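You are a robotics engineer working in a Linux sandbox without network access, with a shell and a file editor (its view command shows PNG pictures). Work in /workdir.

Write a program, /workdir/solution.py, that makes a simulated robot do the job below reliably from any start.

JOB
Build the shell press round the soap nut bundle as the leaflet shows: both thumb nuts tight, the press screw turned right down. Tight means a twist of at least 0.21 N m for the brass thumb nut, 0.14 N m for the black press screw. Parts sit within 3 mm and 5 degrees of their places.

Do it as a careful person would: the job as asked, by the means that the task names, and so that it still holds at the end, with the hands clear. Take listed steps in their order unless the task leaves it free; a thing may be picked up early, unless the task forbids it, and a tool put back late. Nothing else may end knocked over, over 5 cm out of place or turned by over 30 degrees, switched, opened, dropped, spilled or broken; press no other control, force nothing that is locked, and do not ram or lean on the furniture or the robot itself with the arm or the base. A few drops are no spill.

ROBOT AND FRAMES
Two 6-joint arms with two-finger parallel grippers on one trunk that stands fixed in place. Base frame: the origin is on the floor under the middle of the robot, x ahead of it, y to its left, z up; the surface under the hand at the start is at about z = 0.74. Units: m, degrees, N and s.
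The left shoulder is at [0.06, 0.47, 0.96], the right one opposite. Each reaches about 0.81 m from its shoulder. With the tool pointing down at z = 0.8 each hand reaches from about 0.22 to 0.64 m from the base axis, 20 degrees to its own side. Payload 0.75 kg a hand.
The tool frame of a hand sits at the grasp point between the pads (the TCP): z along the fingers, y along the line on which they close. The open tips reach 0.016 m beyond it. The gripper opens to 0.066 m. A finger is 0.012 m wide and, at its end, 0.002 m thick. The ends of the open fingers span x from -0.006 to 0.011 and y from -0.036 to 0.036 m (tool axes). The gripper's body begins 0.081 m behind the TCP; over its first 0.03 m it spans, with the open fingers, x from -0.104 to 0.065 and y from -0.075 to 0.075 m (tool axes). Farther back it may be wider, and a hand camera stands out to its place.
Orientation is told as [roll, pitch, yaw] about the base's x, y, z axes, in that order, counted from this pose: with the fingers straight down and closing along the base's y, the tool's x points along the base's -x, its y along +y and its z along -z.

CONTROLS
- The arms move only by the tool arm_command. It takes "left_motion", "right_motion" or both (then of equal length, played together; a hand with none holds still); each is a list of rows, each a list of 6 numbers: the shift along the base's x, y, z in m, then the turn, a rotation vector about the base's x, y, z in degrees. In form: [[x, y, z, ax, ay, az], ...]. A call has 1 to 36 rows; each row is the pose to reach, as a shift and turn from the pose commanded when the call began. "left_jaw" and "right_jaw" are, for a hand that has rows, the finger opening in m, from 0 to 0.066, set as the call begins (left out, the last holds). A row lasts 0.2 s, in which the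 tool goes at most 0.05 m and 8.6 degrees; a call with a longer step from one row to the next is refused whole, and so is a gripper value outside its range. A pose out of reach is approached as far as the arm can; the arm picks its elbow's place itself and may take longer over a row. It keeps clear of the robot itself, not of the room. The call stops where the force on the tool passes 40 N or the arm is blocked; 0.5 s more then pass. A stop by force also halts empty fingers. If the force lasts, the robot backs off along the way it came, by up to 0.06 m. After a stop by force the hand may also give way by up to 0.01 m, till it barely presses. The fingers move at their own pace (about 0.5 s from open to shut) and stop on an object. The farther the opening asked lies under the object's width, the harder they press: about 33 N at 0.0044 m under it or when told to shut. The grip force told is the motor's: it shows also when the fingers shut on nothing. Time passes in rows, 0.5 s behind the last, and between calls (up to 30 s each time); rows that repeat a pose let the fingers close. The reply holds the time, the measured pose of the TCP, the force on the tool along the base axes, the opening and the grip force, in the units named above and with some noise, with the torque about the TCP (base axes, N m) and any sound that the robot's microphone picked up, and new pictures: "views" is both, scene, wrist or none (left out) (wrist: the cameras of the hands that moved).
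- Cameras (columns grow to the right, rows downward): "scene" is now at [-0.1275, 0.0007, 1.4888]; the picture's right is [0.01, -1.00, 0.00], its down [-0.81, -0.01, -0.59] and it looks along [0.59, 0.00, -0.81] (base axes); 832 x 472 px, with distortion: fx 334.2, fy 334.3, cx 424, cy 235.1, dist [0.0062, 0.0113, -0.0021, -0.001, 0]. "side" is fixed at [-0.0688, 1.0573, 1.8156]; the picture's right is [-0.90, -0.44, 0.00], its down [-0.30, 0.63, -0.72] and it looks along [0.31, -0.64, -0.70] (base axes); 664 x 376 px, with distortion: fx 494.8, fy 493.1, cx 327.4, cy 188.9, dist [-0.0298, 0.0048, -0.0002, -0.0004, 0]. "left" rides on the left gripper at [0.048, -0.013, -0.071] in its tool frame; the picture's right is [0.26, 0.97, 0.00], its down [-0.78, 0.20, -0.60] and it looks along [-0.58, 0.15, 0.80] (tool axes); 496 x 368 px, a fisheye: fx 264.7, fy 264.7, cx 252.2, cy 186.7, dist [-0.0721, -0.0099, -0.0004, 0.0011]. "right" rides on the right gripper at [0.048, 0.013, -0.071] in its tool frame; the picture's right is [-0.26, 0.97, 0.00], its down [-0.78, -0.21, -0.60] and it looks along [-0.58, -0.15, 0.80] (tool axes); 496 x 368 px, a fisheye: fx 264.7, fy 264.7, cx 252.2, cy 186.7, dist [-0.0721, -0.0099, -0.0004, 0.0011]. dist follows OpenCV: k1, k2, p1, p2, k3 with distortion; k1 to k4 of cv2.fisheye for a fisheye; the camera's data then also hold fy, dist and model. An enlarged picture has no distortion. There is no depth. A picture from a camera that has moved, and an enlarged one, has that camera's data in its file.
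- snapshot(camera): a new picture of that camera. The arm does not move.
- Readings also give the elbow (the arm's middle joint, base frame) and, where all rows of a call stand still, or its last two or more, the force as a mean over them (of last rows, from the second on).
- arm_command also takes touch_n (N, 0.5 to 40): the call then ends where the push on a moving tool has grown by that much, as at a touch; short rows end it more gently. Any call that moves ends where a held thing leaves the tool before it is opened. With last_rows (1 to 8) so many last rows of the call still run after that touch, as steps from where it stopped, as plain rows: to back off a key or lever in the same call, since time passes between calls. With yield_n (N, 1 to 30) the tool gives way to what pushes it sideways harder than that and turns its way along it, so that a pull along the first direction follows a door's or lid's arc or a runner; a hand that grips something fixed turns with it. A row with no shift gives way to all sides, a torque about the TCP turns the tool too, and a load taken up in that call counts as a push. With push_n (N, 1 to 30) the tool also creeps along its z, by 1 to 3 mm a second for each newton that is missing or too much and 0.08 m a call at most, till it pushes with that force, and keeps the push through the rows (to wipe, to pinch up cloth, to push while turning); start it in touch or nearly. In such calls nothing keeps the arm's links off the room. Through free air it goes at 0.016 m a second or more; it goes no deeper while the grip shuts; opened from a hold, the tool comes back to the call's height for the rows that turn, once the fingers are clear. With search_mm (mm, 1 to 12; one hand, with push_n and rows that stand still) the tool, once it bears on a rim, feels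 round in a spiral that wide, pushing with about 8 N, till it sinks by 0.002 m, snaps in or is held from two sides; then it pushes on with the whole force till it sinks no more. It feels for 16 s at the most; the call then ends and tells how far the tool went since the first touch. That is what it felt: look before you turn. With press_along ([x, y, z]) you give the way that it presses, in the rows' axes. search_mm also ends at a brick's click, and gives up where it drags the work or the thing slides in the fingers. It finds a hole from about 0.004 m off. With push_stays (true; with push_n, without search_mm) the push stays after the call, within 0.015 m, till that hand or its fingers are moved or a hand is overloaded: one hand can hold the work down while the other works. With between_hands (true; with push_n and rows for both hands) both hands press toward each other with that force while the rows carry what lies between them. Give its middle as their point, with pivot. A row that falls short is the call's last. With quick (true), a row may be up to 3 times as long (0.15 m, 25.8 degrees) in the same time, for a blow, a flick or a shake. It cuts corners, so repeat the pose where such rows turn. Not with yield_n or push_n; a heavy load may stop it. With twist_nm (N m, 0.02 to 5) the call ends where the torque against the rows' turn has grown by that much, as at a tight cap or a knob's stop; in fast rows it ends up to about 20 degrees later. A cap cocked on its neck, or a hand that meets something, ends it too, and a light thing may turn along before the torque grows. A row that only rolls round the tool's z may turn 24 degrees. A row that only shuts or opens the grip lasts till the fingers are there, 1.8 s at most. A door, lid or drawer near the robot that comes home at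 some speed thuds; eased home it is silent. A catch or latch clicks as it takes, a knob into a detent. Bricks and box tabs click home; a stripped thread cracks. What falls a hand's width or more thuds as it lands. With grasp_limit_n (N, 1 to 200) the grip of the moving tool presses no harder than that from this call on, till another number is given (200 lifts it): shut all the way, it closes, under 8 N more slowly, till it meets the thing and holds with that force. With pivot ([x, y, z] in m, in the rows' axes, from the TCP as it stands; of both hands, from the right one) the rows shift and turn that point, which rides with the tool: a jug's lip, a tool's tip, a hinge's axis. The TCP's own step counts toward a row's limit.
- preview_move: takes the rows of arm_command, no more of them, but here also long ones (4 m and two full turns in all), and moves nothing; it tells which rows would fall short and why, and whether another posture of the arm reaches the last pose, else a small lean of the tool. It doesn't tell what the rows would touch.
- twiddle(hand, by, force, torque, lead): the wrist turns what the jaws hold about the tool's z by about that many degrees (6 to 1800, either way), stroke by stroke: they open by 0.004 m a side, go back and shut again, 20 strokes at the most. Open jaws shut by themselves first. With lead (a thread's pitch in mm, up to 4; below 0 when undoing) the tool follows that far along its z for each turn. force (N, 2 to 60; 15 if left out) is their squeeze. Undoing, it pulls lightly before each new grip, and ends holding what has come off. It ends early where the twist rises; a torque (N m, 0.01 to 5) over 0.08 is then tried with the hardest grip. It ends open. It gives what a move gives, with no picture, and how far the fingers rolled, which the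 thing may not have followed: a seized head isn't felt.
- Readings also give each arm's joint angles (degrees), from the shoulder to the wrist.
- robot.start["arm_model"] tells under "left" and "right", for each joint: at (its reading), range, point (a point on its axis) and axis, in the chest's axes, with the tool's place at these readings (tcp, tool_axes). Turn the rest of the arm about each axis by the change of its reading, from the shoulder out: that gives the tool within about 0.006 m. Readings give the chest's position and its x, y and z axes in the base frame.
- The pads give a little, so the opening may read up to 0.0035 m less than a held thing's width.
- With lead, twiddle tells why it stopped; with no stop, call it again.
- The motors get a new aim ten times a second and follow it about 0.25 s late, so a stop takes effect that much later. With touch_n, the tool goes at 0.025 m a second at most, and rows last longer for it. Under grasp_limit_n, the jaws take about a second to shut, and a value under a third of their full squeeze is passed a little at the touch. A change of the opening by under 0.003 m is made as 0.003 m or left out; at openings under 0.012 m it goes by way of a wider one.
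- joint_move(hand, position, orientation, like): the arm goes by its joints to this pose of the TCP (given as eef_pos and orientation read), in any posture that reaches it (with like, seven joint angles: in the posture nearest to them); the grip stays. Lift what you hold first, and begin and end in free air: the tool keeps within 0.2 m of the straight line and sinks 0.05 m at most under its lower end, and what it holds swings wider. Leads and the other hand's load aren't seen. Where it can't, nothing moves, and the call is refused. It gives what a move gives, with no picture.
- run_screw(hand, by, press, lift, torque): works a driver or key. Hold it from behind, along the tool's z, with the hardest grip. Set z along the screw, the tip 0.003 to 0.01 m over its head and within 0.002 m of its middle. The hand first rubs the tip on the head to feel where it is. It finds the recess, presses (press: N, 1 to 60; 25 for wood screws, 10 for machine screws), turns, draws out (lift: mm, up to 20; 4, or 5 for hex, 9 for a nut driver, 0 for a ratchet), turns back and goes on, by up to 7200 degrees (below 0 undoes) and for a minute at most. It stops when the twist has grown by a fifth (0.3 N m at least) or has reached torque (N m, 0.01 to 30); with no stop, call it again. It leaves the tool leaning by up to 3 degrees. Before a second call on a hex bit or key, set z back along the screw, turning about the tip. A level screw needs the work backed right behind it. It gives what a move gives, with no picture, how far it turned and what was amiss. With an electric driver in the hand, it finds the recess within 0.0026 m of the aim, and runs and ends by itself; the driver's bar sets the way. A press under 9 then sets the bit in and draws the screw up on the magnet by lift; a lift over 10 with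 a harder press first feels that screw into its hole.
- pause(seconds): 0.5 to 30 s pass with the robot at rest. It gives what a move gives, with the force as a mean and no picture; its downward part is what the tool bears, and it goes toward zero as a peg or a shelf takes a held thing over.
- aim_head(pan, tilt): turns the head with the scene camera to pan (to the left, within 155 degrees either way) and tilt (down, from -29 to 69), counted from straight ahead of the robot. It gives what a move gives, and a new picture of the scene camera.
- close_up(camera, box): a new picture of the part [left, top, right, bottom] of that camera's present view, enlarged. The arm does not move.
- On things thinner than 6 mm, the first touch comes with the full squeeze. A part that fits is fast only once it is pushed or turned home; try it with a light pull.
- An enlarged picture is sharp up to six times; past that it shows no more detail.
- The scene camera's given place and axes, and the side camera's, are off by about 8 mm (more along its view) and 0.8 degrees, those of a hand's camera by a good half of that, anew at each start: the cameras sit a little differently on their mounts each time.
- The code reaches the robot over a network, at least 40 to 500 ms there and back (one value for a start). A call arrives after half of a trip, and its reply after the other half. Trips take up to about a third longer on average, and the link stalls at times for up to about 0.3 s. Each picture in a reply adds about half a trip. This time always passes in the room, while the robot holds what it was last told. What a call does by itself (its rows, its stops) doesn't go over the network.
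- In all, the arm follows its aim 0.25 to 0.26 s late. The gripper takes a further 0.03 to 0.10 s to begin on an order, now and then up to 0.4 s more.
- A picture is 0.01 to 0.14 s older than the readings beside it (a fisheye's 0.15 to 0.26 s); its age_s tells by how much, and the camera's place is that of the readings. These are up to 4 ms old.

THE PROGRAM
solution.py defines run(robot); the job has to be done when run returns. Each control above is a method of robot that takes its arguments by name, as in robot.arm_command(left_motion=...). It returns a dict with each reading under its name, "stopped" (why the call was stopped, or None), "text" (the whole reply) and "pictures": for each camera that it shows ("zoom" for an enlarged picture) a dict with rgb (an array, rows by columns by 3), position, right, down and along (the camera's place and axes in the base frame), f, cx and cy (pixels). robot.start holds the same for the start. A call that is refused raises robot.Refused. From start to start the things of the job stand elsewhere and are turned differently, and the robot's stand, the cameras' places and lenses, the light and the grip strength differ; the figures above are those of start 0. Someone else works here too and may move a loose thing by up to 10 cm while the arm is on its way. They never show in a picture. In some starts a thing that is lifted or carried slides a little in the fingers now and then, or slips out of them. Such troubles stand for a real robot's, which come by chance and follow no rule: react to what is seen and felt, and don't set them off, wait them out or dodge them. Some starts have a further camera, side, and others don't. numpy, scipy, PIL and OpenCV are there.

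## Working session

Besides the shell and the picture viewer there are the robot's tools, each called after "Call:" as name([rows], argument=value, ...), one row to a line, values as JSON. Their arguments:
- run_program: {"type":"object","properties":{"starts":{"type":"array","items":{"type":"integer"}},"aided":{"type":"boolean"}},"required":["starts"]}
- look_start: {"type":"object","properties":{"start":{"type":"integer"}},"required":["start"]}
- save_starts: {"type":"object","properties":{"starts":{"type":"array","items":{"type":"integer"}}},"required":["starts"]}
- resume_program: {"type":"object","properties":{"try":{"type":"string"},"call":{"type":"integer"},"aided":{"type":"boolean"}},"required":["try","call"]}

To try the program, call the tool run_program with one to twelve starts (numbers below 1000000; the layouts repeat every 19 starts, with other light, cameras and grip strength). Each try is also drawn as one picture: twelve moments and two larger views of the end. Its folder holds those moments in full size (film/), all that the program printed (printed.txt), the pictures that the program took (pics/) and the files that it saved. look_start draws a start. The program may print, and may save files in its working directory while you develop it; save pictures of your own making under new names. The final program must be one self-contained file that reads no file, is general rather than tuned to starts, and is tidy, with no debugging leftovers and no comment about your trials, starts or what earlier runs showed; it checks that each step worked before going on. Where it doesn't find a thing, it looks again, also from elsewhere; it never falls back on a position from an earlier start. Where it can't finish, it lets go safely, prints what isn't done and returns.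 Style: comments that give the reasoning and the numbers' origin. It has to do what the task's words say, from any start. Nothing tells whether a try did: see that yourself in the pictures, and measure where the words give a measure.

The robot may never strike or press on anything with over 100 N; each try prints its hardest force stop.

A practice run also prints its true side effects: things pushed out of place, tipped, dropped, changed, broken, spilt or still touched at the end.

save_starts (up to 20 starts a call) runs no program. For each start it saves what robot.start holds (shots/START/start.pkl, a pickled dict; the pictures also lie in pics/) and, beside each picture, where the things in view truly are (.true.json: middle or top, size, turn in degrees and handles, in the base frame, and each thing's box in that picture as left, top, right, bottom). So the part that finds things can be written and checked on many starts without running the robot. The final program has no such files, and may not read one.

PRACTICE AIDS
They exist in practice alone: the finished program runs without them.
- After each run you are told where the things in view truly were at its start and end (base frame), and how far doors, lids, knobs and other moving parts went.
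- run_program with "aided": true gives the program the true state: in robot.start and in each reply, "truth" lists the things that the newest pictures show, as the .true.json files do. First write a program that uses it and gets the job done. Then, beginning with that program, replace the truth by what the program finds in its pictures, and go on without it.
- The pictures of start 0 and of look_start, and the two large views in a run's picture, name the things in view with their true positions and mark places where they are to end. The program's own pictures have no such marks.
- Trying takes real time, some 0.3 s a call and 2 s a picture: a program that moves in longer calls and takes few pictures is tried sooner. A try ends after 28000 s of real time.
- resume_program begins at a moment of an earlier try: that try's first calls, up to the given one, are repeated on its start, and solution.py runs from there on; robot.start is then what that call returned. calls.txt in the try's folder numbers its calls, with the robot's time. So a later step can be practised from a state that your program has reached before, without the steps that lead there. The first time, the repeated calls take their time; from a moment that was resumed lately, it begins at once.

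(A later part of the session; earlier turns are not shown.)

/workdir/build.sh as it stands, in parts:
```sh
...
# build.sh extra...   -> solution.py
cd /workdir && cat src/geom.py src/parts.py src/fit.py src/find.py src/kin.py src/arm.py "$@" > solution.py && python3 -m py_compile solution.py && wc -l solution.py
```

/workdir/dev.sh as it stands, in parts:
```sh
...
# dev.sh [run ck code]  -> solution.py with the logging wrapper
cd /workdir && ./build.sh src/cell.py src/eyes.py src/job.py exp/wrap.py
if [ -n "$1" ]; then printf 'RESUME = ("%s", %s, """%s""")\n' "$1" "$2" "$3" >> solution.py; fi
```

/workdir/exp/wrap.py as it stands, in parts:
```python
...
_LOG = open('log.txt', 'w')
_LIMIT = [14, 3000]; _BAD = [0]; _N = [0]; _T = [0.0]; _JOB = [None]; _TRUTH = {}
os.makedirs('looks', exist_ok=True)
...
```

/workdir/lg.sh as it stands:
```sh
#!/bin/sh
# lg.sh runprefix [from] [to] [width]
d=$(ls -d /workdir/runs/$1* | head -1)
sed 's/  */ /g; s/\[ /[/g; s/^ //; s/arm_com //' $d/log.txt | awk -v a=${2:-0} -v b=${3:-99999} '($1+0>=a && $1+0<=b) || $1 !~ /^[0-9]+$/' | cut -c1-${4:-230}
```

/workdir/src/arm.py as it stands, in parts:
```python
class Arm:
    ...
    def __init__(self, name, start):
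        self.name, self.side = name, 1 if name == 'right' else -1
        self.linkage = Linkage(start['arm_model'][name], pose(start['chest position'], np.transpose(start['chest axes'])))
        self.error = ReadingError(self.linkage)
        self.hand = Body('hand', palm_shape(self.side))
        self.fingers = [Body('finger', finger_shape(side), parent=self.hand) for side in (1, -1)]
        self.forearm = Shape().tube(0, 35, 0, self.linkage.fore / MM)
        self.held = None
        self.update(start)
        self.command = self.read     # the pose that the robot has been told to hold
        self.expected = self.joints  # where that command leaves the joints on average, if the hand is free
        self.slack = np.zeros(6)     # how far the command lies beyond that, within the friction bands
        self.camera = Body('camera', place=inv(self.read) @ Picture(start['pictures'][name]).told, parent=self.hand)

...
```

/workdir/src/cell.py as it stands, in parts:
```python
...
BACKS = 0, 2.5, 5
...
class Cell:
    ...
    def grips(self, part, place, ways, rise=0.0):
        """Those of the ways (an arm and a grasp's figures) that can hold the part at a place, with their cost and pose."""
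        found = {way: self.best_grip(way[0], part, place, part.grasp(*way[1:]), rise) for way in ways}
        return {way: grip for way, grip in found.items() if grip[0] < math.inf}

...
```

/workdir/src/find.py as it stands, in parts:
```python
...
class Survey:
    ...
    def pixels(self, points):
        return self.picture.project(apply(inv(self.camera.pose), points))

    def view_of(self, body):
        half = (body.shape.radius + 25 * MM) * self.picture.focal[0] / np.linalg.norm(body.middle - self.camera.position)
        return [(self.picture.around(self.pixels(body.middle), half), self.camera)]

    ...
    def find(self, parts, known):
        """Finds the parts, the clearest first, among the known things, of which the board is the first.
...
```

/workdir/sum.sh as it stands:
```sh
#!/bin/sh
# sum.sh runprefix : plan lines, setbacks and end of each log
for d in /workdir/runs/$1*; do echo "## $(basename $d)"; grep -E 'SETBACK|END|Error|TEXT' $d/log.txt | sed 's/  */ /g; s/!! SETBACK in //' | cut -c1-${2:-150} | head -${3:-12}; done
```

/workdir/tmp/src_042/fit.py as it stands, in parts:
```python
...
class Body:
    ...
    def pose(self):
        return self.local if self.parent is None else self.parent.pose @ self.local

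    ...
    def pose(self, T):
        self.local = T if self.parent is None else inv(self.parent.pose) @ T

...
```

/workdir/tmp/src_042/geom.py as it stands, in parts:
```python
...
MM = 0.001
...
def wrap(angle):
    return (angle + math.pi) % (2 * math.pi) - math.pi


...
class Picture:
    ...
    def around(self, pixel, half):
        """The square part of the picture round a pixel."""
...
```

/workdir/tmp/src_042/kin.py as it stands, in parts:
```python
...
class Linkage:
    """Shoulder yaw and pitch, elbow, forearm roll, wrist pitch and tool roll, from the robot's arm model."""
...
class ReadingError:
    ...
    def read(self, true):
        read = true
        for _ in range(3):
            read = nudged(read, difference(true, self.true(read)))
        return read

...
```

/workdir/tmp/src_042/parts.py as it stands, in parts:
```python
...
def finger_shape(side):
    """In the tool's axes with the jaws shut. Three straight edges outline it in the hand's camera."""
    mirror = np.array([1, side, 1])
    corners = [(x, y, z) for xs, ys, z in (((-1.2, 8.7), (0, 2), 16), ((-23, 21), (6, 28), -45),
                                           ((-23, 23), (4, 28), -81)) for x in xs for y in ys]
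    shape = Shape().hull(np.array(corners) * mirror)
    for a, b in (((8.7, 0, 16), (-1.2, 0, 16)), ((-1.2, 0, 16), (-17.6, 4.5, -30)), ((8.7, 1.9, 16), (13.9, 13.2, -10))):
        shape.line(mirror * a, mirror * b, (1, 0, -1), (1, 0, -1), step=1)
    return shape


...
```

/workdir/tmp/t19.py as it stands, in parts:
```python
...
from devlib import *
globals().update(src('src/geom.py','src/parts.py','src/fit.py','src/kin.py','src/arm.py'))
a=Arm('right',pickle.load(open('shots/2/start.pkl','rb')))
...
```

```bash
cd /workdir && python3 - <<'EOF'
def sub(f, a, b):
    s = open(f).read()
    assert s.count(a) == 1, (f, a, s.count(a))
    open(f, 'w').write(s.replace(a, b))
sub('src/arm.py', '''        self.linkage = Linkage(start['arm_model'][name], pose(start['chest position'], np.transpose(start['chest axes'])))
''', '''        chest = pose(start['chest position'], np.transpose(start['chest axes']))
        self.linkage = Linkage(start['arm_model'][name], chest)
''')
sub('src/cell.py', '''"""Those of the ways (an arm and a grasp's figures) that can hold the part at a place, with their cost and pose."""''', '''"""The ways (an arm and a grasp's figures) that can hold the part at a place, with their cost and pose."""''')
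sub('src/find.py', '''        half = (body.shape.radius + 25 * MM) * self.picture.focal[0] / np.linalg.norm(body.middle - self.camera.position)
        return [(self.picture.around(self.pixels(body.middle), half), self.camera)]''', '''        scale = self.picture.focal[0] / np.linalg.norm(body.middle - self.camera.position)
        return [(self.picture.around(self.pixels(body.middle), (body.shape.radius + 25 * MM) * scale), self.camera)]''')
sub('src/parts.py', '''    for a, b in (((8.7, 0, 16), (-1.2, 0, 16)), ((-1.2, 0, 16), (-17.6, 4.5, -30)), ((8.7, 1.9, 16), (13.9, 13.2, -10))):
''', '''    for a, b in (((8.7, 0, 16), (-1.2, 0, 16)), ((-1.2, 0, 16), (-17.6, 4.5, -30)),
                 ((8.7, 1.9, 16), (13.9, 13.2, -10))):
''')
sub('exp/wrap.py', '_LIMIT = [14, 3000]', '_LIMIT = [30, 5000]')
EOF
./dev.sh; grep -h END runs/040_*/log.txt; cp -r src tmp/src_045
```

```text
2466 solution.py
553 1325 END fitted 9 real 2920 s cpu 153
744 1778 END fitted 9 real 3897 s cpu 210
523 1227 END fitted 9 real 2685 s cpu 147
595 1376 END fitted 9 real 2929 s cpu 158
634 1592 END fitted 9 real 3452 s cpu 170
653 1597 END fitted 9 real 3644 s cpu 200
538 1256 END fitted 9 real 2684 s cpu 145
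708 1593 END fitted 9 real 3588 s cpu 161
918 2206 END fitted 9 real 4332 s cpu 205
638 1562 END fitted 9 real 3532 s cpu 164
496  996 END fitted 9 real 2315 s cpu 152
```

Call:
run_program(starts=[52,53,54,55,56,57,58,59,60,61,62,63])

```text
start 52: the program ran to its end; ended at 1219 s after 601 calls; force stops 0; side effects: none; picture: runs/045_start52/film.png
truly, at the start (base frame, m): red press frame middle [0.575, -0.047, 0.823], turned -10.0 degrees; drip cup middle [0.658, 0.125, 0.77], turned 179.0 degrees; black sieve plate middle [0.531, 0.274, 0.756], turned -53.0 degrees; press basket middle [0.505, -0.194, 0.772], turned -3.0 degrees; brown soap nut bundle middle [0.514, 0.198, 0.763], turned -179.0 degrees; wooden ram middle [0.501, 0.1, 0.763], turned 159.0 degrees; red press bridge middle [0.439, -0.255, 0.765], turned -174.0 degrees; brass thumb nut middle [0.585, -0.152, 0.755], turned -37.0 degrees; brass thumb nut middle [0.549, -0.3, 0.755], turned 177.0 degrees; black press screw middle [0.613, -0.225, 0.773], turned -91.0 degrees; teal t-shirt middle [0.51, 0.543, 0.772], its own corners (two of the hem, then the upper outer ends) [[0.515, 0.464, 0.741], [0.507, 0.536, 0.741], [0.609, 0.593, 0.741], [0.434, 0.488, 0.741]], the middle of its top edge [0.533, 0.627, 0.745], 20% lying open; teal parts board middle [0.535, -0.024, 0.755], turned -91.0 degrees
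truly, at the end (base frame, m): red press frame middle [0.272, -0.041, 0.815], turned -88.0 degrees; drip cup middle [0.272, -0.041, 0.778], turned 151.0 degrees; black sieve plate middle [0.272, -0.041, 0.802], turned -91.0 degrees; press basket middle [0.272, -0.041, 0.828], turned 29.0 degrees; brown soap nut bundle middle [0.271, -0.042, 0.819], turned 143.0 degrees; wooden ram middle [0.272, -0.041, 0.849], turned 147.0 degrees; red press bridge middle [0.272, -0.041, 0.876], turned -88.0 degrees; brass thumb nut middle [0.27, 0.025, 0.888], turned 13.0 degrees; brass thumb nut middle [0.275, -0.107, 0.888], turned -165.0 degrees; black press screw middle [0.272, -0.041, 0.89], turned -74.0 degrees; teal t-shirt middle [0.51, 0.543, 0.772], its own corners (two of the hem, then the upper outer ends) [[0.515, 0.464, 0.741], [0.507, 0.536, 0.741], [0.609, 0.593, 0.741], [0.434, 0.488, 0.741]], the middle of its top edge [0.533, 0.627, 0.745], 20% lying open
fitted 9 real 2970 s

start 53: the program ran to its end; ended at 1143 s after 564 calls; force stops 0; side effects: none; picture: runs/045_start53/film.png
truly, at the start (base frame, m): red press frame middle [0.517, -0.136, 0.823], turned -94.0 degrees; drip cup middle [0.629, -0.061, 0.77], turned -165.0 degrees; black sieve plate middle [0.6, 0.147, 0.756], turned 97.0 degrees; press basket middle [0.621, -0.209, 0.772], turned -93.0 degrees; brown soap nut bundle middle [0.5, 0.106, 0.763], turned -94.0 degrees; wooden ram middle [0.398, 0.107, 0.763], turned -70.0 degrees; red press bridge middle [0.369, -0.326, 0.761], turned 50.0 degrees; brass thumb nut middle [0.55, -0.264, 0.755], turned -21.0 degrees; brass thumb nut middle [0.547, -0.409, 0.755], turned -110.0 degrees; black press screw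 middle [0.583, -0.335, 0.773], turned 77.0 degrees; teal parts board middle [0.502, -0.135, 0.755], turned -94.0 degrees
truly, at the end (base frame, m): red press frame middle [0.265, -0.045, 0.815], turned -88.0 degrees; drip cup middle [0.265, -0.045, 0.778], turned -151.0 degrees; black sieve plate middle [0.265, -0.045, 0.802], turned 89.0 degrees; press basket middle [0.264, -0.044, 0.828], turned -171.0 degrees; brown soap nut bundle middle [0.264, -0.043, 0.819], turned -146.0 degrees; wooden ram middle [0.265, -0.044, 0.849], turned -99.0 degrees; red press bridge middle [0.264, -0.046, 0.876], turned 92.0 degrees; brass thumb nut middle [0.267, -0.111, 0.888], turned -65.0 degrees; brass thumb nut middle [0.262, 0.021, 0.888], turned -34.0 degrees; black press screw middle [0.264, -0.046, 0.89], turned -3.0 degrees; teal t-shirt middle [0.511, 0.443, 0.772], its own corners (two of the hem, then the upper outer ends) [[0.515, 0.364, 0.741], [0.507, 0.436, 0.741], [0.609, 0.493, 0.741], [0.434, 0.388, 0.741]], the middle of its top edge [0.533, 0.527, 0.745], 20% lying open
fitted 9 real 3023 s

start 54: the program ran to its end; ended at 1375 s after 880 calls; force stops 0; side effects: none; picture: runs/045_start54/film.png
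truly, at the start (base frame, m): red press frame middle [0.543, -0.031, 0.823], turned -88.0 degrees; drip cup middle [0.518, 0.101, 0.77], turned 92.0 degrees; black sieve plate middle [0.591, 0.211, 0.756], turned -88.0 degrees; press basket middle [0.648, -0.022, 0.772], turned 163.0 degrees; brown soap nut bundle middle [0.501, 0.208, 0.763], turned -88.0 degrees; wooden ram middle [0.437, 0.205, 0.763], turned -62.0 degrees; red press bridge middle [0.397, -0.273, 0.755], turned 131.0 degrees; brass thumb nut middle [0.545, -0.2, 0.755], turned 112.0 degrees; brass thumb nut middle [0.583, -0.307, 0.755], turned -151.0 degrees; black press screw middle [0.614, -0.229, 0.773], turned -88.0 degrees; teal parts board middle [0.528, -0.031, 0.755], turned -88.0 degrees; shell press leaflet middle [0.809, 0.031, 0.873], turned -88.0 degrees
truly, at the end (base frame, m): red press frame middle [0.25, -0.054, 0.815], turned -84.0 degrees; drip cup middle [0.25, -0.054, 0.778], turned 168.0 degrees; black sieve plate middle [0.25, -0.055, 0.802], turned -120.0 degrees; press basket middle [0.25, -0.055, 0.828], turned -71.0 degrees; brown soap nut bundle middle [0.249, -0.054, 0.819], turned -122.0 degrees; wooden ram middle [0.25, -0.056, 0.849], turned -86.0 degrees; red press bridge middle [0.251, -0.053, 0.889], turned -83.0 degrees; brass thumb nut middle [0.545, -0.2, 0.755], turned 112.0 degrees; brass thumb nut middle [0.582, -0.307, 0.755], turned -151.0 degrees; black press screw middle [0.614, -0.229, 0.773], turned -88.0 degrees; teal t-shirt middle [0.511, 0.543, 0.772], its own corners (two of the hem, then the upper outer ends) [[0.515, 0.464, 0.741], [0.507, 0.536, 0.741], [0.609, 0.592, 0.741], [0.434, 0.488, 0.741]], the middle of its top edge [0.534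, 0.627, 0.745], 20% lying open
The press is not finished: the frame is not in sight. Still to fit: bridge, nut, nut, screw.
fitted 5 real 3382 s

start 55: the program ran to its end; ended at 517 s after 295 calls; force stops 0; side effects: none; picture: runs/045_start55/film.png
truly, at the start (base frame, m): red press frame middle [0.508, 0.061, 0.823], turned 125.0 degrees; drip cup middle [0.595, 0.209, 0.77], turned -92.0 degrees; black sieve plate middle [0.599, 0.317, 0.756], turned 125.0 degrees; press basket middle [0.505, 0.213, 0.772], turned -92.0 degrees; brown soap nut bundle middle [0.509, 0.303, 0.763], turned -92.0 degrees; wooden ram middle [0.402, 0.296, 0.763], turned -151.0 degrees; red press bridge middle [0.403, -0.144, 0.763], turned 106.0 degrees; brass thumb nut middle [0.539, -0.106, 0.755], turned 161.0 degrees; brass thumb nut middle [0.504, -0.217, 0.755], turned -92.0 degrees; black press screw middle [0.592, -0.141, 0.773], turned -92.0 degrees; teal parts board middle [0.52, 0.062, 0.755], turned -92.0 degrees
truly, at the end (base frame, m): red press frame middle [0.266, -0.026, 0.815], turned 91.0 degrees; drip cup middle [0.265, -0.026, 0.778], turned -109.0 degrees; black sieve plate middle [0.265, -0.026, 0.802], turned 97.0 degrees; press basket middle [0.265, -0.026, 0.828], turned -129.0 degrees; brown soap nut bundle middle [0.264, -0.026, 0.819], turned -154.0 degrees; wooden ram middle [0.264, -0.026, 0.849], turned 172.0 degrees; red press bridge middle [0.353, -0.015, 0.749], turned 85.0 degrees; brass thumb nut middle [0.537, -0.106, 0.755], turned 161.0 degrees; brass thumb nut middle [0.502, -0.216, 0.755], turned -92.0 degrees; black press screw middle [0.59, -0.141, 0.773], turned -92.0 degrees; teal t-shirt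 middle [0.511, 0.643, 0.772], its own corners (two of the hem, then the upper outer ends) [[0.515, 0.564, 0.741], [0.507, 0.636, 0.741], [0.609, 0.692, 0.741], [0.434, 0.588, 0.741]], the middle of its top edge [0.534, 0.727, 0.745], 20% lying open
The press is not finished: no arm can bring the bridge to its place. Still to fit: bridge, nut, nut, screw.
fitted 5 real 1341 s

start 56: the program ran to its end; ended at 1379 s after 657 calls; force stops 0; side effects: none; picture: runs/045_start56/film.png
truly, at the start (base frame, m): red press frame middle [0.531, -0.025, 0.823], turned -95.0 degrees; drip cup middle [0.621, -0.111, 0.77], turned -179.0 degrees; black sieve plate middle [0.586, 0.208, 0.756], turned 4.0 degrees; press basket middle [0.616, 0.1, 0.772], turned 86.0 degrees; brown soap nut bundle middle [0.479, 0.136, 0.763], turned 174.0 degrees; wooden ram middle [0.419, 0.159, 0.763], turned 11.0 degrees; red press bridge middle [0.342, -0.228, 0.754], turned -60.0 degrees; brass thumb nut middle [0.496, -0.182, 0.755], turned -95.0 degrees; brass thumb nut middle [0.5, -0.329, 0.752], turned 51.0 degrees; black press screw middle [0.559, -0.235, 0.773], turned 28.0 degrees; teal parts board middle [0.516, -0.023, 0.755], turned -95.0 degrees
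truly, at the end (base frame, m): red press frame middle [0.263, -0.033, 0.815], turned -91.0 degrees; drip cup middle [0.263, -0.034, 0.778], turned -52.0 degrees; black sieve plate middle [0.263, -0.034, 0.802], turned -38.0 degrees; press basket middle [0.262, -0.034, 0.828], turned 84.0 degrees; brown soap nut bundle middle [0.262, -0.033, 0.819], turned 138.0 degrees; wooden ram middle [0.263, -0.034, 0.849], turned -15.0 degrees; red press bridge middle [0.263, -0.033, 0.876], turned -91.0 degrees; brass thumb nut middle [0.265, 0.033, 0.888], turned -76.0 degrees; brass thumb nut middle [0.262, -0.099, 0.888], turned -163.0 degrees; black press screw middle [0.263, -0.033, 0.89], turned 54.0 degrees; teal t-shirt middle [0.51, 0.543, 0.772], its own corners (two of the hem, then the upper outer ends) [[0.515, 0.464, 0.741], [0.507, 0.536, 0.741], [0.609, 0.593, 0.741], [0.434, 0.488, 0.741]], the middle of its top edge [0.533, 0.627, 0.745], 20% lying open
fitted 9 real 3828 s

start 57: the program ran to its end; ended at 1214 s after 586 calls; force stops 0; side effects: none; picture: runs/045_start57/film.png
truly, at the start (base frame, m): red press frame middle [0.507, -0.031, 0.823], turned -78.0 degrees; drip cup middle [0.596, 0.12, 0.77], turned -92.0 degrees; black sieve plate middle [0.599, 0.269, 0.756], turned 139.0 degrees; press basket middle [0.506, 0.124, 0.772], turned -92.0 degrees; brown soap nut bundle middle [0.525, 0.282, 0.76], turned 97.0 degrees; wooden ram middle [0.499, 0.196, 0.763], turned 120.0 degrees; red press bridge middle [0.44, -0.286, 0.761], turned 76.0 degrees; brass thumb nut middle [0.544, -0.175, 0.755], turned -169.0 degrees; brass thumb nut middle [0.517, -0.289, 0.755], turned 112.0 degrees; black press screw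 middle [0.591, -0.23, 0.773], turned -92.0 degrees; teal parts board middle [0.519, -0.027, 0.755], turned -92.0 degrees; shell press leaflet middle [0.796, -0.102, 0.873], turned -92.0 degrees
truly, at the end (base frame, m): red press frame middle [0.253, -0.039, 0.815], turned -86.0 degrees; drip cup middle [0.254, -0.039, 0.778], turned -108.0 degrees; black sieve plate middle [0.254, -0.038, 0.802], turned 102.0 degrees; press basket middle [0.253, -0.038, 0.828], turned -99.0 degrees; brown soap nut bundle middle [0.253, -0.037, 0.819], turned -57.0 degrees; wooden ram middle [0.253, -0.037, 0.849], turned 84.0 degrees; red press bridge middle [0.253, -0.039, 0.876], turned 94.0 degrees; brass thumb nut middle [0.258, -0.104, 0.888], turned -134.0 degrees; brass thumb nut middle [0.249, 0.027, 0.888], turned 130.0 degrees; black press screw middle [0.253, -0.039, 0.89], turned -85.0 degrees; teal t-shirt middle [0.511, 0.543, 0.772], its own corners (two of the hem, then the upper outer ends) [[0.515, 0.464, 0.741], [0.507, 0.536, 0.741], [0.609, 0.592, 0.741], [0.434, 0.488, 0.741]], the middle of its top edge [0.534, 0.627, 0.745], 20% lying open
fitted 9 real 3491 s

start 58: the program ran to its end; ended at 787 s after 428 calls; force stops 6, the hardest at 40 N; side effects: press bridge is still touched; picture: runs/045_start58/film.png
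truly, at the start (base frame, m): red press frame middle [0.527, 0.073, 0.823], turned 164.0 degrees; drip cup middle [0.644, 0.196, 0.77], turned -79.0 degrees; black sieve plate middle [0.563, 0.323, 0.756], turned -97.0 degrees; press basket middle [0.518, 0.187, 0.772], turned -91.0 degrees; brown soap nut bundle middle [0.502, 0.257, 0.763], turned 74.0 degrees; wooden ram middle [0.434, 0.198, 0.763], turned 96.0 degrees; red press bridge middle [0.413, -0.135, 0.761], turned 75.0 degrees; brass thumb nut middle [0.53, -0.109, 0.755], turned -118.0 degrees; brass thumb nut middle [0.573, -0.24, 0.755], turned 105.0 degrees; black press screw middle [0.609, -0.166, 0.773], turned -91.0 degrees; teal parts board middle [0.534, 0.036, 0.755], turned -91.0 degrees
truly, at the end (base frame, m): red press frame middle [0.273, -0.025, 0.815], turned -94.0 degrees; drip cup middle [0.272, -0.025, 0.778], turned 91.0 degrees; black sieve plate middle [0.273, -0.025, 0.802], turned -152.0 degrees; press basket middle [0.273, -0.025, 0.828], turned -126.0 degrees; brown soap nut bundle middle [0.272, -0.026, 0.819], turned 25.0 degrees; wooden ram middle [0.273, -0.025, 0.849], turned 72.0 degrees; red press bridge middle [0.269, -0.484, 1.05], turned -179.0 degrees; brass thumb nut middle [0.529, -0.117, 0.755], turned -125.0 degrees; brass thumb nut middle [0.572, -0.241, 0.755], turned 106.0 degrees; black press screw middle [0.607, -0.167, 0.773], turned -91.0 degrees; teal t-shirt middle [0.511, 0.593, 0.772], its own corners (two of the hem, then the upper outer ends) [[0.515, 0.514, 0.741], [0.507, 0.586, 0.741], [0.609, 0.642, 0.741], [0.434, 0.538, 0.741]], the middle of its top edge [0.534, 0.677, 0.745], 20% lying open
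The press is not finished: the right hand has no room where it is to go. Still to fit: bridge, nut, nut, screw.
fitted 5 real 1839 s

start 59: the program ran to its end; ended at 1527 s after 708 calls; force stops 0; side effects: none; picture: runs/045_start59/film.png
truly, at the start (base frame, m): red press frame middle [0.504, -0.041, 0.823], turned -149.0 degrees; drip cup middle [0.6, 0.12, 0.77], turned -90.0 degrees; black sieve plate middle [0.607, 0.268, 0.756], turned -10.0 degrees; press basket middle [0.519, 0.145, 0.772], turned 18.0 degrees; brown soap nut bundle middle [0.522, 0.267, 0.763], turned 172.0 degrees; wooden ram middle [0.392, 0.136, 0.763], turned -123.0 degrees; red press bridge middle [0.404, -0.196, 0.761], turned 173.0 degrees; brass thumb nut middle [0.525, -0.19, 0.755], turned -90.0 degrees; brass thumb nut middle [0.544, -0.324, 0.755], turned 159.0 degrees; black press screw middle [0.623, -0.219, 0.773], turned -73.0 degrees; teal t-shirt middle [0.51, 0.543, 0.772], its own corners (two of the hem, then the upper outer ends) [[0.515, 0.464, 0.741], [0.507, 0.536, 0.741], [0.609, 0.593, 0.741], [0.434, 0.488, 0.741]], the middle of its top edge [0.533, 0.627, 0.745], 20% lying open; teal parts board middle [0.53, -0.03, 0.755], turned -90.0 degrees
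truly, at the end (base frame, m): red press frame middle [0.275, -0.032, 0.815], turned -87.0 degrees; drip cup middle [0.275, -0.031, 0.778], turned -98.0 degrees; black sieve plate middle [0.275, -0.031, 0.802], turned -76.0 degrees; press basket middle [0.275, -0.031, 0.828], turned 0.0 degrees; brown soap nut bundle middle [0.274, -0.031, 0.819], turned 137.0 degrees; wooden ram middle [0.274, -0.031, 0.849], turned -141.0 degrees; red press bridge middle [0.275, -0.032, 0.876], turned -87.0 degrees; brass thumb nut middle [0.271, 0.034, 0.888], turned -68.0 degrees; brass thumb nut middle [0.278, -0.097, 0.888], turned 167.0 degrees; black press screw middle [0.275, -0.032, 0.89], turned -62.0 degrees; teal t-shirt middle [0.51, 0.543, 0.772], its own corners (two of the hem, then the upper outer ends) [[0.515, 0.464, 0.741], [0.507, 0.536, 0.741], [0.609, 0.593, 0.741], [0.434, 0.488, 0.741]], the middle of its top edge [0.533, 0.627, 0.745], 20% lying open
fitted 9 real 3928 s

start 60: the program ran to its end; ended at 1070 s after 590 calls; force stops 0; side effects: none; picture: runs/045_start60/film.png
truly, at the start (base frame, m): red press frame middle [0.499, -0.025, 0.823], turned -171.0 degrees; drip cup middle [0.648, -0.057, 0.77], turned 127.0 degrees; black sieve plate middle [0.552, 0.204, 0.756], turned 50.0 degrees; press basket middle [0.591, 0.105, 0.772], turned 67.0 degrees; brown soap nut bundle middle [0.445, 0.119, 0.763], turned -15.0 degrees; wooden ram middle [0.411, 0.21, 0.763], turned 48.0 degrees; red press bridge middle [0.395, -0.186, 0.755], turned -52.0 degrees; brass thumb nut middle [0.552, -0.168, 0.755], turned 125.0 degrees; brass thumb nut middle [0.508, -0.301, 0.755], turned 38.0 degrees; black press screw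 middle [0.61, -0.23, 0.773], turned -90.0 degrees; teal parts board middle [0.53, -0.03, 0.755], turned -90.0 degrees
truly, at the end (base frame, m): red press frame middle [0.257, -0.029, 0.815], turned 91.0 degrees; drip cup middle [0.258, -0.029, 0.778], turned 67.0 degrees; black sieve plate middle [0.258, -0.029, 0.802], turned 11.0 degrees; press basket middle [0.258, -0.029, 0.828], turned 47.0 degrees; brown soap nut bundle middle [0.257, -0.029, 0.819], turned -31.0 degrees; wooden ram middle [0.258, -0.029, 0.849], turned 19.0 degrees; red press bridge middle [0.257, -0.028, 0.876], turned 91.0 degrees; brass thumb nut middle [0.259, -0.095, 0.888], turned 144.0 degrees; brass thumb nut middle [0.256, 0.037, 0.888], turned 62.0 degrees; black press screw middle [0.257, -0.028, 0.89], turned -71.0 degrees; teal t-shirt middle [0.511, 0.543, 0.772], its own corners (two of the hem, then the upper outer ends) [[0.515, 0.464, 0.741], [0.507, 0.536, 0.741], [0.609, 0.592, 0.741], [0.434, 0.488, 0.741]], the middle of its top edge [0.534, 0.627, 0.745], 20% lying open
fitted 9 real 2851 s

start 61: the program ran to its end; ended at 1120 s after 572 calls; force stops 0; side effects: none; picture: runs/045_start61/film.png
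truly, at the start (base frame, m): red press frame middle [0.516, -0.091, 0.823], turned -91.0 degrees; drip cup middle [0.622, -0.085, 0.77], turned -77.0 degrees; black sieve plate middle [0.574, 0.149, 0.756], turned -91.0 degrees; press basket middle [0.497, 0.048, 0.772], turned -58.0 degrees; brown soap nut bundle middle [0.485, 0.15, 0.763], turned -91.0 degrees; wooden ram middle [0.649, 0.198, 0.763], turned 159.0 degrees; red press bridge middle [0.394, -0.305, 0.76], turned -2.0 degrees; brass thumb nut middle [0.506, -0.215, 0.755], turned 63.0 degrees; brass thumb nut middle [0.516, -0.348, 0.755], turned 88.0 degrees; black press screw middle [0.596, -0.242, 0.773], turned -29.0 degrees; teal parts board middle [0.501, -0.09, 0.755], turned -91.0 degrees
truly, at the end (base frame, m): red press frame middle [0.261, -0.036, 0.815], turned -89.0 degrees; drip cup middle [0.261, -0.036, 0.778], turned 74.0 degrees; black sieve plate middle [0.261, -0.036, 0.802], turned -119.0 degrees; press basket middle [0.26, -0.036, 0.828], turned -66.0 degrees; brown soap nut bundle middle [0.259, -0.036, 0.819], turned -135.0 degrees; wooden ram middle [0.26, -0.036, 0.849], turned 91.0 degrees; red press bridge middle [0.261, -0.036, 0.876], turned -88.0 degrees; brass thumb nut middle [0.26, 0.029, 0.888], turned 71.0 degrees; brass thumb nut middle [0.263, -0.102, 0.888], turned 129.0 degrees; black press screw middle [0.261, -0.036, 0.89], turned -121.0 degrees; teal t-shirt middle [0.511, 0.493, 0.772], its own corners (two of the hem, then the upper outer ends) [[0.515, 0.414, 0.741], [0.507, 0.486, 0.741], [0.609, 0.543, 0.741], [0.434, 0.438, 0.741]], the middle of its top edge [0.533, 0.577, 0.745], 20% lying open
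fitted 9 real 3027 s

start 62: the program ran to its end; ended at 1361 s after 658 calls; force stops 0; side effects: none; picture: runs/045_start62/film.png
truly, at the start (base frame, m): red press frame middle [0.541, 0.015, 0.823], turned -90.0 degrees; drip cup middle [0.645, 0.164, 0.77], turned -5.0 degrees; black sieve plate middle [0.597, 0.255, 0.756], turned -90.0 degrees; press basket middle [0.507, 0.166, 0.772], turned -90.0 degrees; brown soap nut bundle middle [0.517, 0.303, 0.763], turned 98.0 degrees; wooden ram middle [0.679, 0.314, 0.761], turned -123.0 degrees; red press bridge middle [0.374, -0.157, 0.758], turned -173.0 degrees; brass thumb nut middle [0.517, -0.108, 0.755], turned -28.0 degrees; brass thumb nut middle [0.406, -0.225, 0.755], turned -111.0 degrees; black press screw middle [0.59, -0.14, 0.773], turned -119.0 degrees; teal t-shirt middle [0.511, 0.593, 0.772], its own corners (two of the hem, then the upper outer ends) [[0.515, 0.514, 0.741], [0.507, 0.586, 0.741], [0.609, 0.642, 0.741], [0.434, 0.538, 0.741]], the middle of its top edge [0.534, 0.677, 0.745], 20% lying open; teal parts board middle [0.526, 0.015, 0.755], turned -90.0 degrees
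truly, at the end (base frame, m): red press frame middle [0.273, -0.036, 0.815], turned -91.0 degrees; drip cup middle [0.273, -0.037, 0.778], turned 134.0 degrees; black sieve plate middle [0.272, -0.036, 0.802], turned -111.0 degrees; press basket middle [0.272, -0.036, 0.828], turned -121.0 degrees; brown soap nut bundle middle [0.272, -0.035, 0.819], turned 67.0 degrees; wooden ram middle [0.273, -0.036, 0.849], turned -167.0 degrees; red press bridge middle [0.272, -0.036, 0.876], turned -90.0 degrees; brass thumb nut middle [0.274, 0.03, 0.888], turned -20.0 degrees; brass thumb nut middle [0.271, -0.102, 0.888], turned -108.0 degrees; black press screw middle [0.272, -0.036, 0.89], turned -83.0 degrees; teal t-shirt middle [0.511, 0.593, 0.772], its own corners (two of the hem, then the upper outer ends) [[0.515, 0.514, 0.741], [0.507, 0.586, 0.741], [0.609, 0.642, 0.741], [0.434, 0.538, 0.741]], the middle of its top edge [0.534, 0.677, 0.745], 20% lying open
fitted 9 real 3825 s

start 63: the program ran to its end; ended at 918 s after 506 calls; force stops 0; side effects: none; picture: runs/045_start63/film.png
truly, at the start (base frame, m): red press frame middle [0.539, -0.074, 0.823], turned -89.0 degrees; drip cup middle [0.644, 0.005, 0.77], turned 26.0 degrees; black sieve plate middle [0.589, 0.221, 0.756], turned -67.0 degrees; press basket middle [0.521, 0.073, 0.772], turned 4.0 degrees; brown soap nut bundle middle [0.445, 0.123, 0.763], turned -62.0 degrees; wooden ram middle [0.37, 0.112, 0.761], turned -91.0 degrees; red press bridge middle [0.496, -0.381, 0.754], turned 166.0 degrees; brass thumb nut middle [0.532, -0.223, 0.755], turned -40.0 degrees; brass thumb nut middle [0.542, -0.304, 0.755], turned 34.0 degrees; black press screw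 middle [0.606, -0.273, 0.773], turned -89.0 degrees; teal parts board middle [0.524, -0.074, 0.755], turned -89.0 degrees
truly, at the end (base frame, m): red press frame middle [0.269, -0.041, 0.815], turned -89.0 degrees; drip cup middle [0.269, -0.042, 0.778], turned 127.0 degrees; black sieve plate middle [0.27, -0.042, 0.802], turned -116.0 degrees; press basket middle [0.269, -0.042, 0.828], turned -15.0 degrees; brown soap nut bundle middle [0.269, -0.043, 0.819], turned -93.0 degrees; wooden ram middle [0.269, -0.042, 0.849], turned -87.0 degrees; red press bridge middle [0.269, -0.042, 0.876], turned -88.0 degrees; brass thumb nut middle [0.268, 0.025, 0.888], turned -15.0 degrees; brass thumb nut middle [0.271, -0.107, 0.888], turned 63.0 degrees; black press screw middle [0.269, -0.042, 0.89], turned -82.0 degrees; teal t-shirt middle [0.511, 0.493, 0.772], its own corners (two of the hem, then the upper outer ends) [[0.515, 0.414, 0.741], [0.507, 0.486, 0.741], [0.609, 0.543, 0.741], [0.434, 0.438, 0.741]], the middle of its top edge [0.533, 0.577, 0.745], 20% lying open
fitted 9 real 2573 s
```

```bash
cd /workdir; ./sum.sh 045 130 8; r=045_start54; n=$(grep -n "== fit bridge" runs/$r/log.txt | head -1 | cut -d: -f2 | awk '{print $1}'); ./lg.sh $r $n $((n+62)) 210 | grep -v "joint_m"
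```

```text
## 045_start52
278 519 send : a move ended early: stopped in row 7 (right hand): the held thing left the tool; the commanded pose is now the meas
413 807 send : a move ended early: stopped in row 6 (right hand): the held thing left the tool; the commanded pose is now the meas
601 1219 END fitted 9 real 2970 s cpu 139
## 045_start53
 51 102 look : the cup is not where it was
340 655 roll : a turn ended early: stopped in row 3 (left hand): the held thing left the tool; the commanded pose is now the measu
564 1143 END fitted 9 real 3023 s cpu 143
## 045_start54
 80 129 look : the sieve is not where it was
474 709 bring : the bridge does not come to sit right
706 1039 bring : the bridge does not come to sit right
817 1205 send : a move ended early: stopped in row 2 (right hand): the held thing left the tool; the commanded pose is now the mea
836 1232 send : a move ended early: stopped in row 7 (right hand): the held thing left the tool; the commanded pose is now the mea
855 1260 send : a move ended early: stopped in row 7 (right hand): the held thing left the tool; the commanded pose is now the mea
864 1270 survey : the frame is not in sight
868 1270 survey : the frame is not in sight
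## 045_start55
 67 137 send : a move ended early: stopped in row 4 (right hand): the held thing left the tool; the commanded pose is now the meas
 80 166 look : the cup is not where it was
254 458 TEXT {} heard: thud
254 458 send : a move ended early: stopped in row 17 (right hand): the held thing left the tool; the commanded pose is now the mea
263 469 plan : no arm can bring the bridge to its place
267 469 plan : no arm can bring the bridge to its place
271 469 plan : no arm can bring the bridge to its place
275 469 plan : no arm can bring the bridge to its place
## 045_start56
579 1205 send : a move ended early: stopped in row 6 (right hand): the held thing left the tool; the commanded pose is now the mea
657 1378 END fitted 9 real 3828 s cpu 150
## 045_start57
586 1214 END fitted 9 real 3491 s cpu 139
## 045_start58
326 608 send : a move ended early: stopped in row 8 (right hand): the held thing left the tool; the commanded pose is now the meas
347 647 send : a move ended early: stopped in row 5 (right hand): the force on the tool passed its limit at 40 N (the readings are
351 654 send : a move ended early: stopped in row 6 (right hand): the force on the tool passed its limit at 40 N (the readings are
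387 716 send : a move ended early: stopped in row 4 (right hand): the force on the tool passed its limit at 40 N (the readings are
391 722 send : a move ended early: stopped in row 6 (right hand): the force on the tool passed its limit at 40 N (the readings are
395 730 send : a move ended early: stopped in row 7 (right hand): the force on the tool passed its limit at 40 N (the readings are
411 762 TEXT {} right hand out of reach, approached as far as the arm can: row 6 (row 6: joint 2 at its end (1 is at the shoulder)
411 762 send : a move ended early: right hand out of reach, approached as far as the arm can
## 045_start59
 64 129 send : a move ended early: stopped in row 4 (right hand): the held thing left the tool; the commanded pose is now the meas
 92 182 send : a move ended early: stopped in row 5 (right hand): the held thing left the tool; the commanded pose is now the meas
382 718 roll : a turn ended early: stopped in row 10 (left hand): the held thing left the tool; the commanded pose is now the meas
708 1527 END fitted 9 real 3928 s cpu 165
## 045_start60
590 1070 END fitted 9 real 2851 s cpu 137
## 045_start61
248 437 look : the bridge is not where it was
572 1120 END fitted 9 real 3027 s cpu 156
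## 045_start62
 37 82 send : a move ended early: stopped in row 4 (right hand): the held thing left the tool; the commanded pose is now the measu
658 1361 END fitted 9 real 3825 s cpu 184
## 045_start63
506 918 END fitted 9 real 2573 s cpu 117
238 372 LOOK l d[0.2 0.5 -0.1 -0.1 0. -0. ] sup 0.80/784 | ram sup 0.94 d[0.1 0.6 -0.2 0.3 0.2 -0.2] [262.8 -37. 834.2] t0.1 seat[0. -0. 0.2] t0.1
238 372 == fit bridge
238 372 PLAN bridge right lean 0 skew 0 None
238 372 == pick right bridge
239 378 l [261. 492. 1067.9] o31.8 F[3 0 0] w[0 93 -6] 
240 379 l [250.7 496.9 1065.2] o31.8 F[4 1 2] w[0 93 -6] 
241 383 r [394.9 -268.3 809.2] o54.2 F[-4 -2 1] w[-2 51 80] 
243 383 LOOK r d[-1.7 0.4 -0.8 -0.1 -0.1 0. ] sup 0.86/358 | bridge sup 0.94 d[-0.3 0.4 0.2 -0. 0. -0. ] [398.9 -263.6 747.9] t0.0 y130.8
244 386 r [397.6 -264.8 777.2] o54.2 F[-3 -2 2] w[-2 46 80] 
246 386 LOOK r d[-0.2 1.1 0.8 -0.2 0. -0.1] sup 0.88/355 | bridge sup 0.95 d[-0.1 1. 0.5 0. 0. -0.1] [398.8 -262.7 748.4] t0.0 y130.8
247 388 r [399.8 -263.2 768.9] o54.2 F[-2 -2 3] w[-2 45 80] 
247 388 settled [-0. 0.4 -0.6] rot [0.1 -0. -0.2]
248 389 r [400.3 -263. 768.8] o29.7 F[-4 -2 3] w[-2 45 80] tw0.01 g24 
249 391 r [397.4 -264.6 797.1] o29.7 F[-1 0 -8] w[-1 50 79] bri[-227.1 -133.1 -93. ] 
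249 391 == insert right
250 396 r [375.9 -158.8 946.9] o29.7 F[-5 -4 -6] w[-3 79 32] bri[-123.1 -112.3 56.9] 
251 401 r [298. -35.8 922.3] o29.7 F[1 1 -2] w[-3 81 -27] bri[-0.4 -36.4 32.3] 
253 401 LOOK r d[-0.5 1.3 0.3 -0.2 -0.1 -0.1] sup 0.68/414 | bridge sup 0.95 d[-0.2 1. 0. -0. -0.3 0.1] 
254 404 r [264.1 -35.9 911.1] o29.7 F[4 8 -5] w[-2 77 -25] bri[-0.4 -1.7 21. ] 
255 406 r [262. -35.7 913.9] o29.7 F[0 1 -4] w[-2 77 -25] bri[-0.1 0.4 23.8] 
255 406 settled [0.1 0.4 1.2] rot [-0.2 0.1 0.1]
256 408 r [261.8 -36. 906.6] o29.7 F[0 0 -2] w[-2 75 -25] bri[-0.3 0.5 16.6] 
257 410 r [261.7 -36.5 890.4] o29.7 F[1 1 0] w[-2 72 -25] bri[-0.8 0.6 0.3] 
257 410 == release right
258 411 r [261.8 -36.7 890.1] o29.7 F[3 6 -4] w[-2 72 -25] bri[-1. 0.5 0. ] 
259 413 r [261.7 -36.7 890.3] o43.7 F[-1 -1 0] w[-2 72 -25] 
260 415 r [261.4 -36.6 922.4] o43.7 F[1 1 -3] w[-2 77 -25] 
260 415 == check_placed right bridge
261 417 r [289.7 -36.7 924.9] o43.7 F[-3 -7 -1] w[-2 78 -28] 
263 417 LOOK r d[0. -0.4 2.9 0. 0.3 -0. ] sup 0.81/431 | bridge sup 0.90 d[-0.3 -0.3 2.9 -0.4 0.3 0. ] [261.4 -38.1 872.5] t0.2 y-90.3 seat[-2.4 0.7 2.9] t0.2
263 417 PLAN bridge right lean 0 skew 0 None
263 417 == pick right bridge
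264 420 r [264. -34.8 938.9] o53.9 F[4 7 -1] w[-3 79 -25] 
266 420 LOOK r d[0.5 0.4 0.5 -0.1 0.2 -0. ] sup 0.79/556 | bridge sup 0.88 d[0.1 0.4 0.4 -0.1 0.8 -0. ] [261.5 -37.7 872.9] t1.0 y-90.4
267 423 r [261.2 -36.5 907.7] o53.9 F[1 1 3] w[-2 75 -25] 
269 423 LOOK r d[-0.6 0.1 1. -0.2 0.1 -0. ] sup 0.83/547 | bridge sup 0.91 d[-0.5 -0.1 0.3 -0.1 -0.7 -0.1] [261.1 -37.8 873.2] t0.4 y-90.4
270 425 r [261.9 -37.3 892.9] o53.9 F[1 2 2] w[-2 72 -25] 
270 425 settled [0.6 -0.7 0.3] rot [-0. 0.1 0.1]
271 427 r [262. -37.5 892.3] o29.7 F[1 1 5] w[-3 72 -25] tw0.03 g24 
272 429 r [260.8 -36.6 916.5] o29.7 F[2 7 -10] w[-2 77 -24] bri[-1.6 2.1 27.8] 
272 429 == insert right
273 431 r [294. -37.9 926.2] o29.7 F[0 1 -1] w[-2 79 -28] bri[-2.4 -31.3 37.5] 
275 431 LOOK r d[-0.3 1. -3. 0.1 -0.5 -0. ] sup 0.71/403 | bridge sup 0.95 d[-0.2 -0.8 1.9 0. 6.8 0.5] 
276 434 r [290.7 -38.4 925.3] o29.7 F[1 1 -1] w[1 71 -32] bri[0.2 -28.5 34.9] 
278 434 LOOK r d[0.1 0. -1. 0. -0.1 -0. ] sup 0.71/348 | bridge sup 0.96 d[-0. 0. -0. -0. 0. 0.] 
279 437 r [262.6 -39.7 912.6] o29.7 F[4 8 -4] w[1 68 -28] bri[-1.4 -0.1 22.2] 
280 439 r [262.9 -39.5 914.4] o29.7 F[1 2 -3] w[1 68 -28] bri[-1.2 -0.5 24. ] 
281 440 r [261.1 -38.2 914. ] o29.7 F[1 3 -3] w[1 67 -28] bri[0.2 1.3 23.6] 
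282 442 r [262.1 -38.8 914.7] o29.7 F[1 3 -3] w[1 68 -28] bri[-0.5 0.3 24.3] 
282 442 settled [0.5 0.3 0.7] rot [-0.3 -0.1 0.3]
283 444 r [262.9 -37. 911.5] o29.7 F[1 0 9] w[1 66 -28] bri[1.7 -0.6 21.1] 
284 445 r [261.5 -39.6 912.3] o29.7 F[0 0 -8] w[1 67 -28] bri[-1.2 1. 21.9] 
285 447 r [262.4 -39.7 917.5] o29.7 F[-1 -2 -3] w[1 68 -28] bri[-1.3 -0. 27.1] 
286 449 r [262.9 -36.8 919.4] o29.7 F[1 2 -3] w[1 68 -28] bri[1.9 -0.5 29. ] 
287 450 r [263. -38.5 916.6] o29.7 F[-1 -3 -4] w[1 68 -28] bri[-0. -0.7 26.3] 
287 450 settled [-0.1 -0.7 -1.3] rot [0.1 -0.3 0. ]
288 452 r [263.3 -37.7 911. ] o29.7 F[0 -3 12] w[1 67 -28] bri[0.9 -1. 20.7] 
289 454 r [262.5 -39.6 911.9] o29.7 F[1 1 -8] w[1 68 -28] bri[-1.4 -0.1 21.5] 
290 456 r [262.3 -37.2 916.4] o29.7 F[1 2 -2] w[1 68 -28] bri[1.3 0.2 26. ] 
291 457 r [263.6 -38.3 916.1] o29.7 F[1 1 -2] w[1 68 -28] bri[0.1 -1.3 25.7] 
292 459 r [262.1 -37.9 915.7] o29.7 F[2 3 -2] w[1 68 -28] bri[0.6 0.4 25.3] 
292 459 settled [-0.6 0.4 -0.2] rot [0.1 0.2 -0.2]
293 461 r [262.7 -37.7 910.9] o29.7 F[0 -3 12] w[1 66 -28] bri[0.9 -0.3 20.5] 
294 463 r [292. -38.8 927.4] o29.7 F[0 -1 -2] w[2 71 -31] bri[-0.1 -29.6 37. ] 
296 463 LOOK r d[-0. 0.4 -0.3 -0.1 -0. -0. ] sup 0.69/347 | bridge sup 0.97 d[0.1 -0. 0.1 0.2 0.5 -0.2] 
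297 466 r [264.3 -36.1 913.3] o29.7 F[4 7 -5] w[2 67 -29] bri[2.3 -1.7 22.8] 
298 467 r [263.5 -37.9 915.4] o29.7 F[2 2 -3] w[1 67 -28] bri[0.5 -1.1 25. ] 
298 467 settled [0.4 -0.4 -0. ] rot [-0.1 -0.1 0.1]
299 469 r [262.8 -38. 907.8] o29.7 F[0 -1 -1] w[1 65 -28] bri[0.5 -0.4 17.4] 
300 471 r [262.7 -38.5 890.5] o29.7 F[0 0 -2] w[1 62 -28] bri[0. -0.4 0.1] 
300 471 == release right
```

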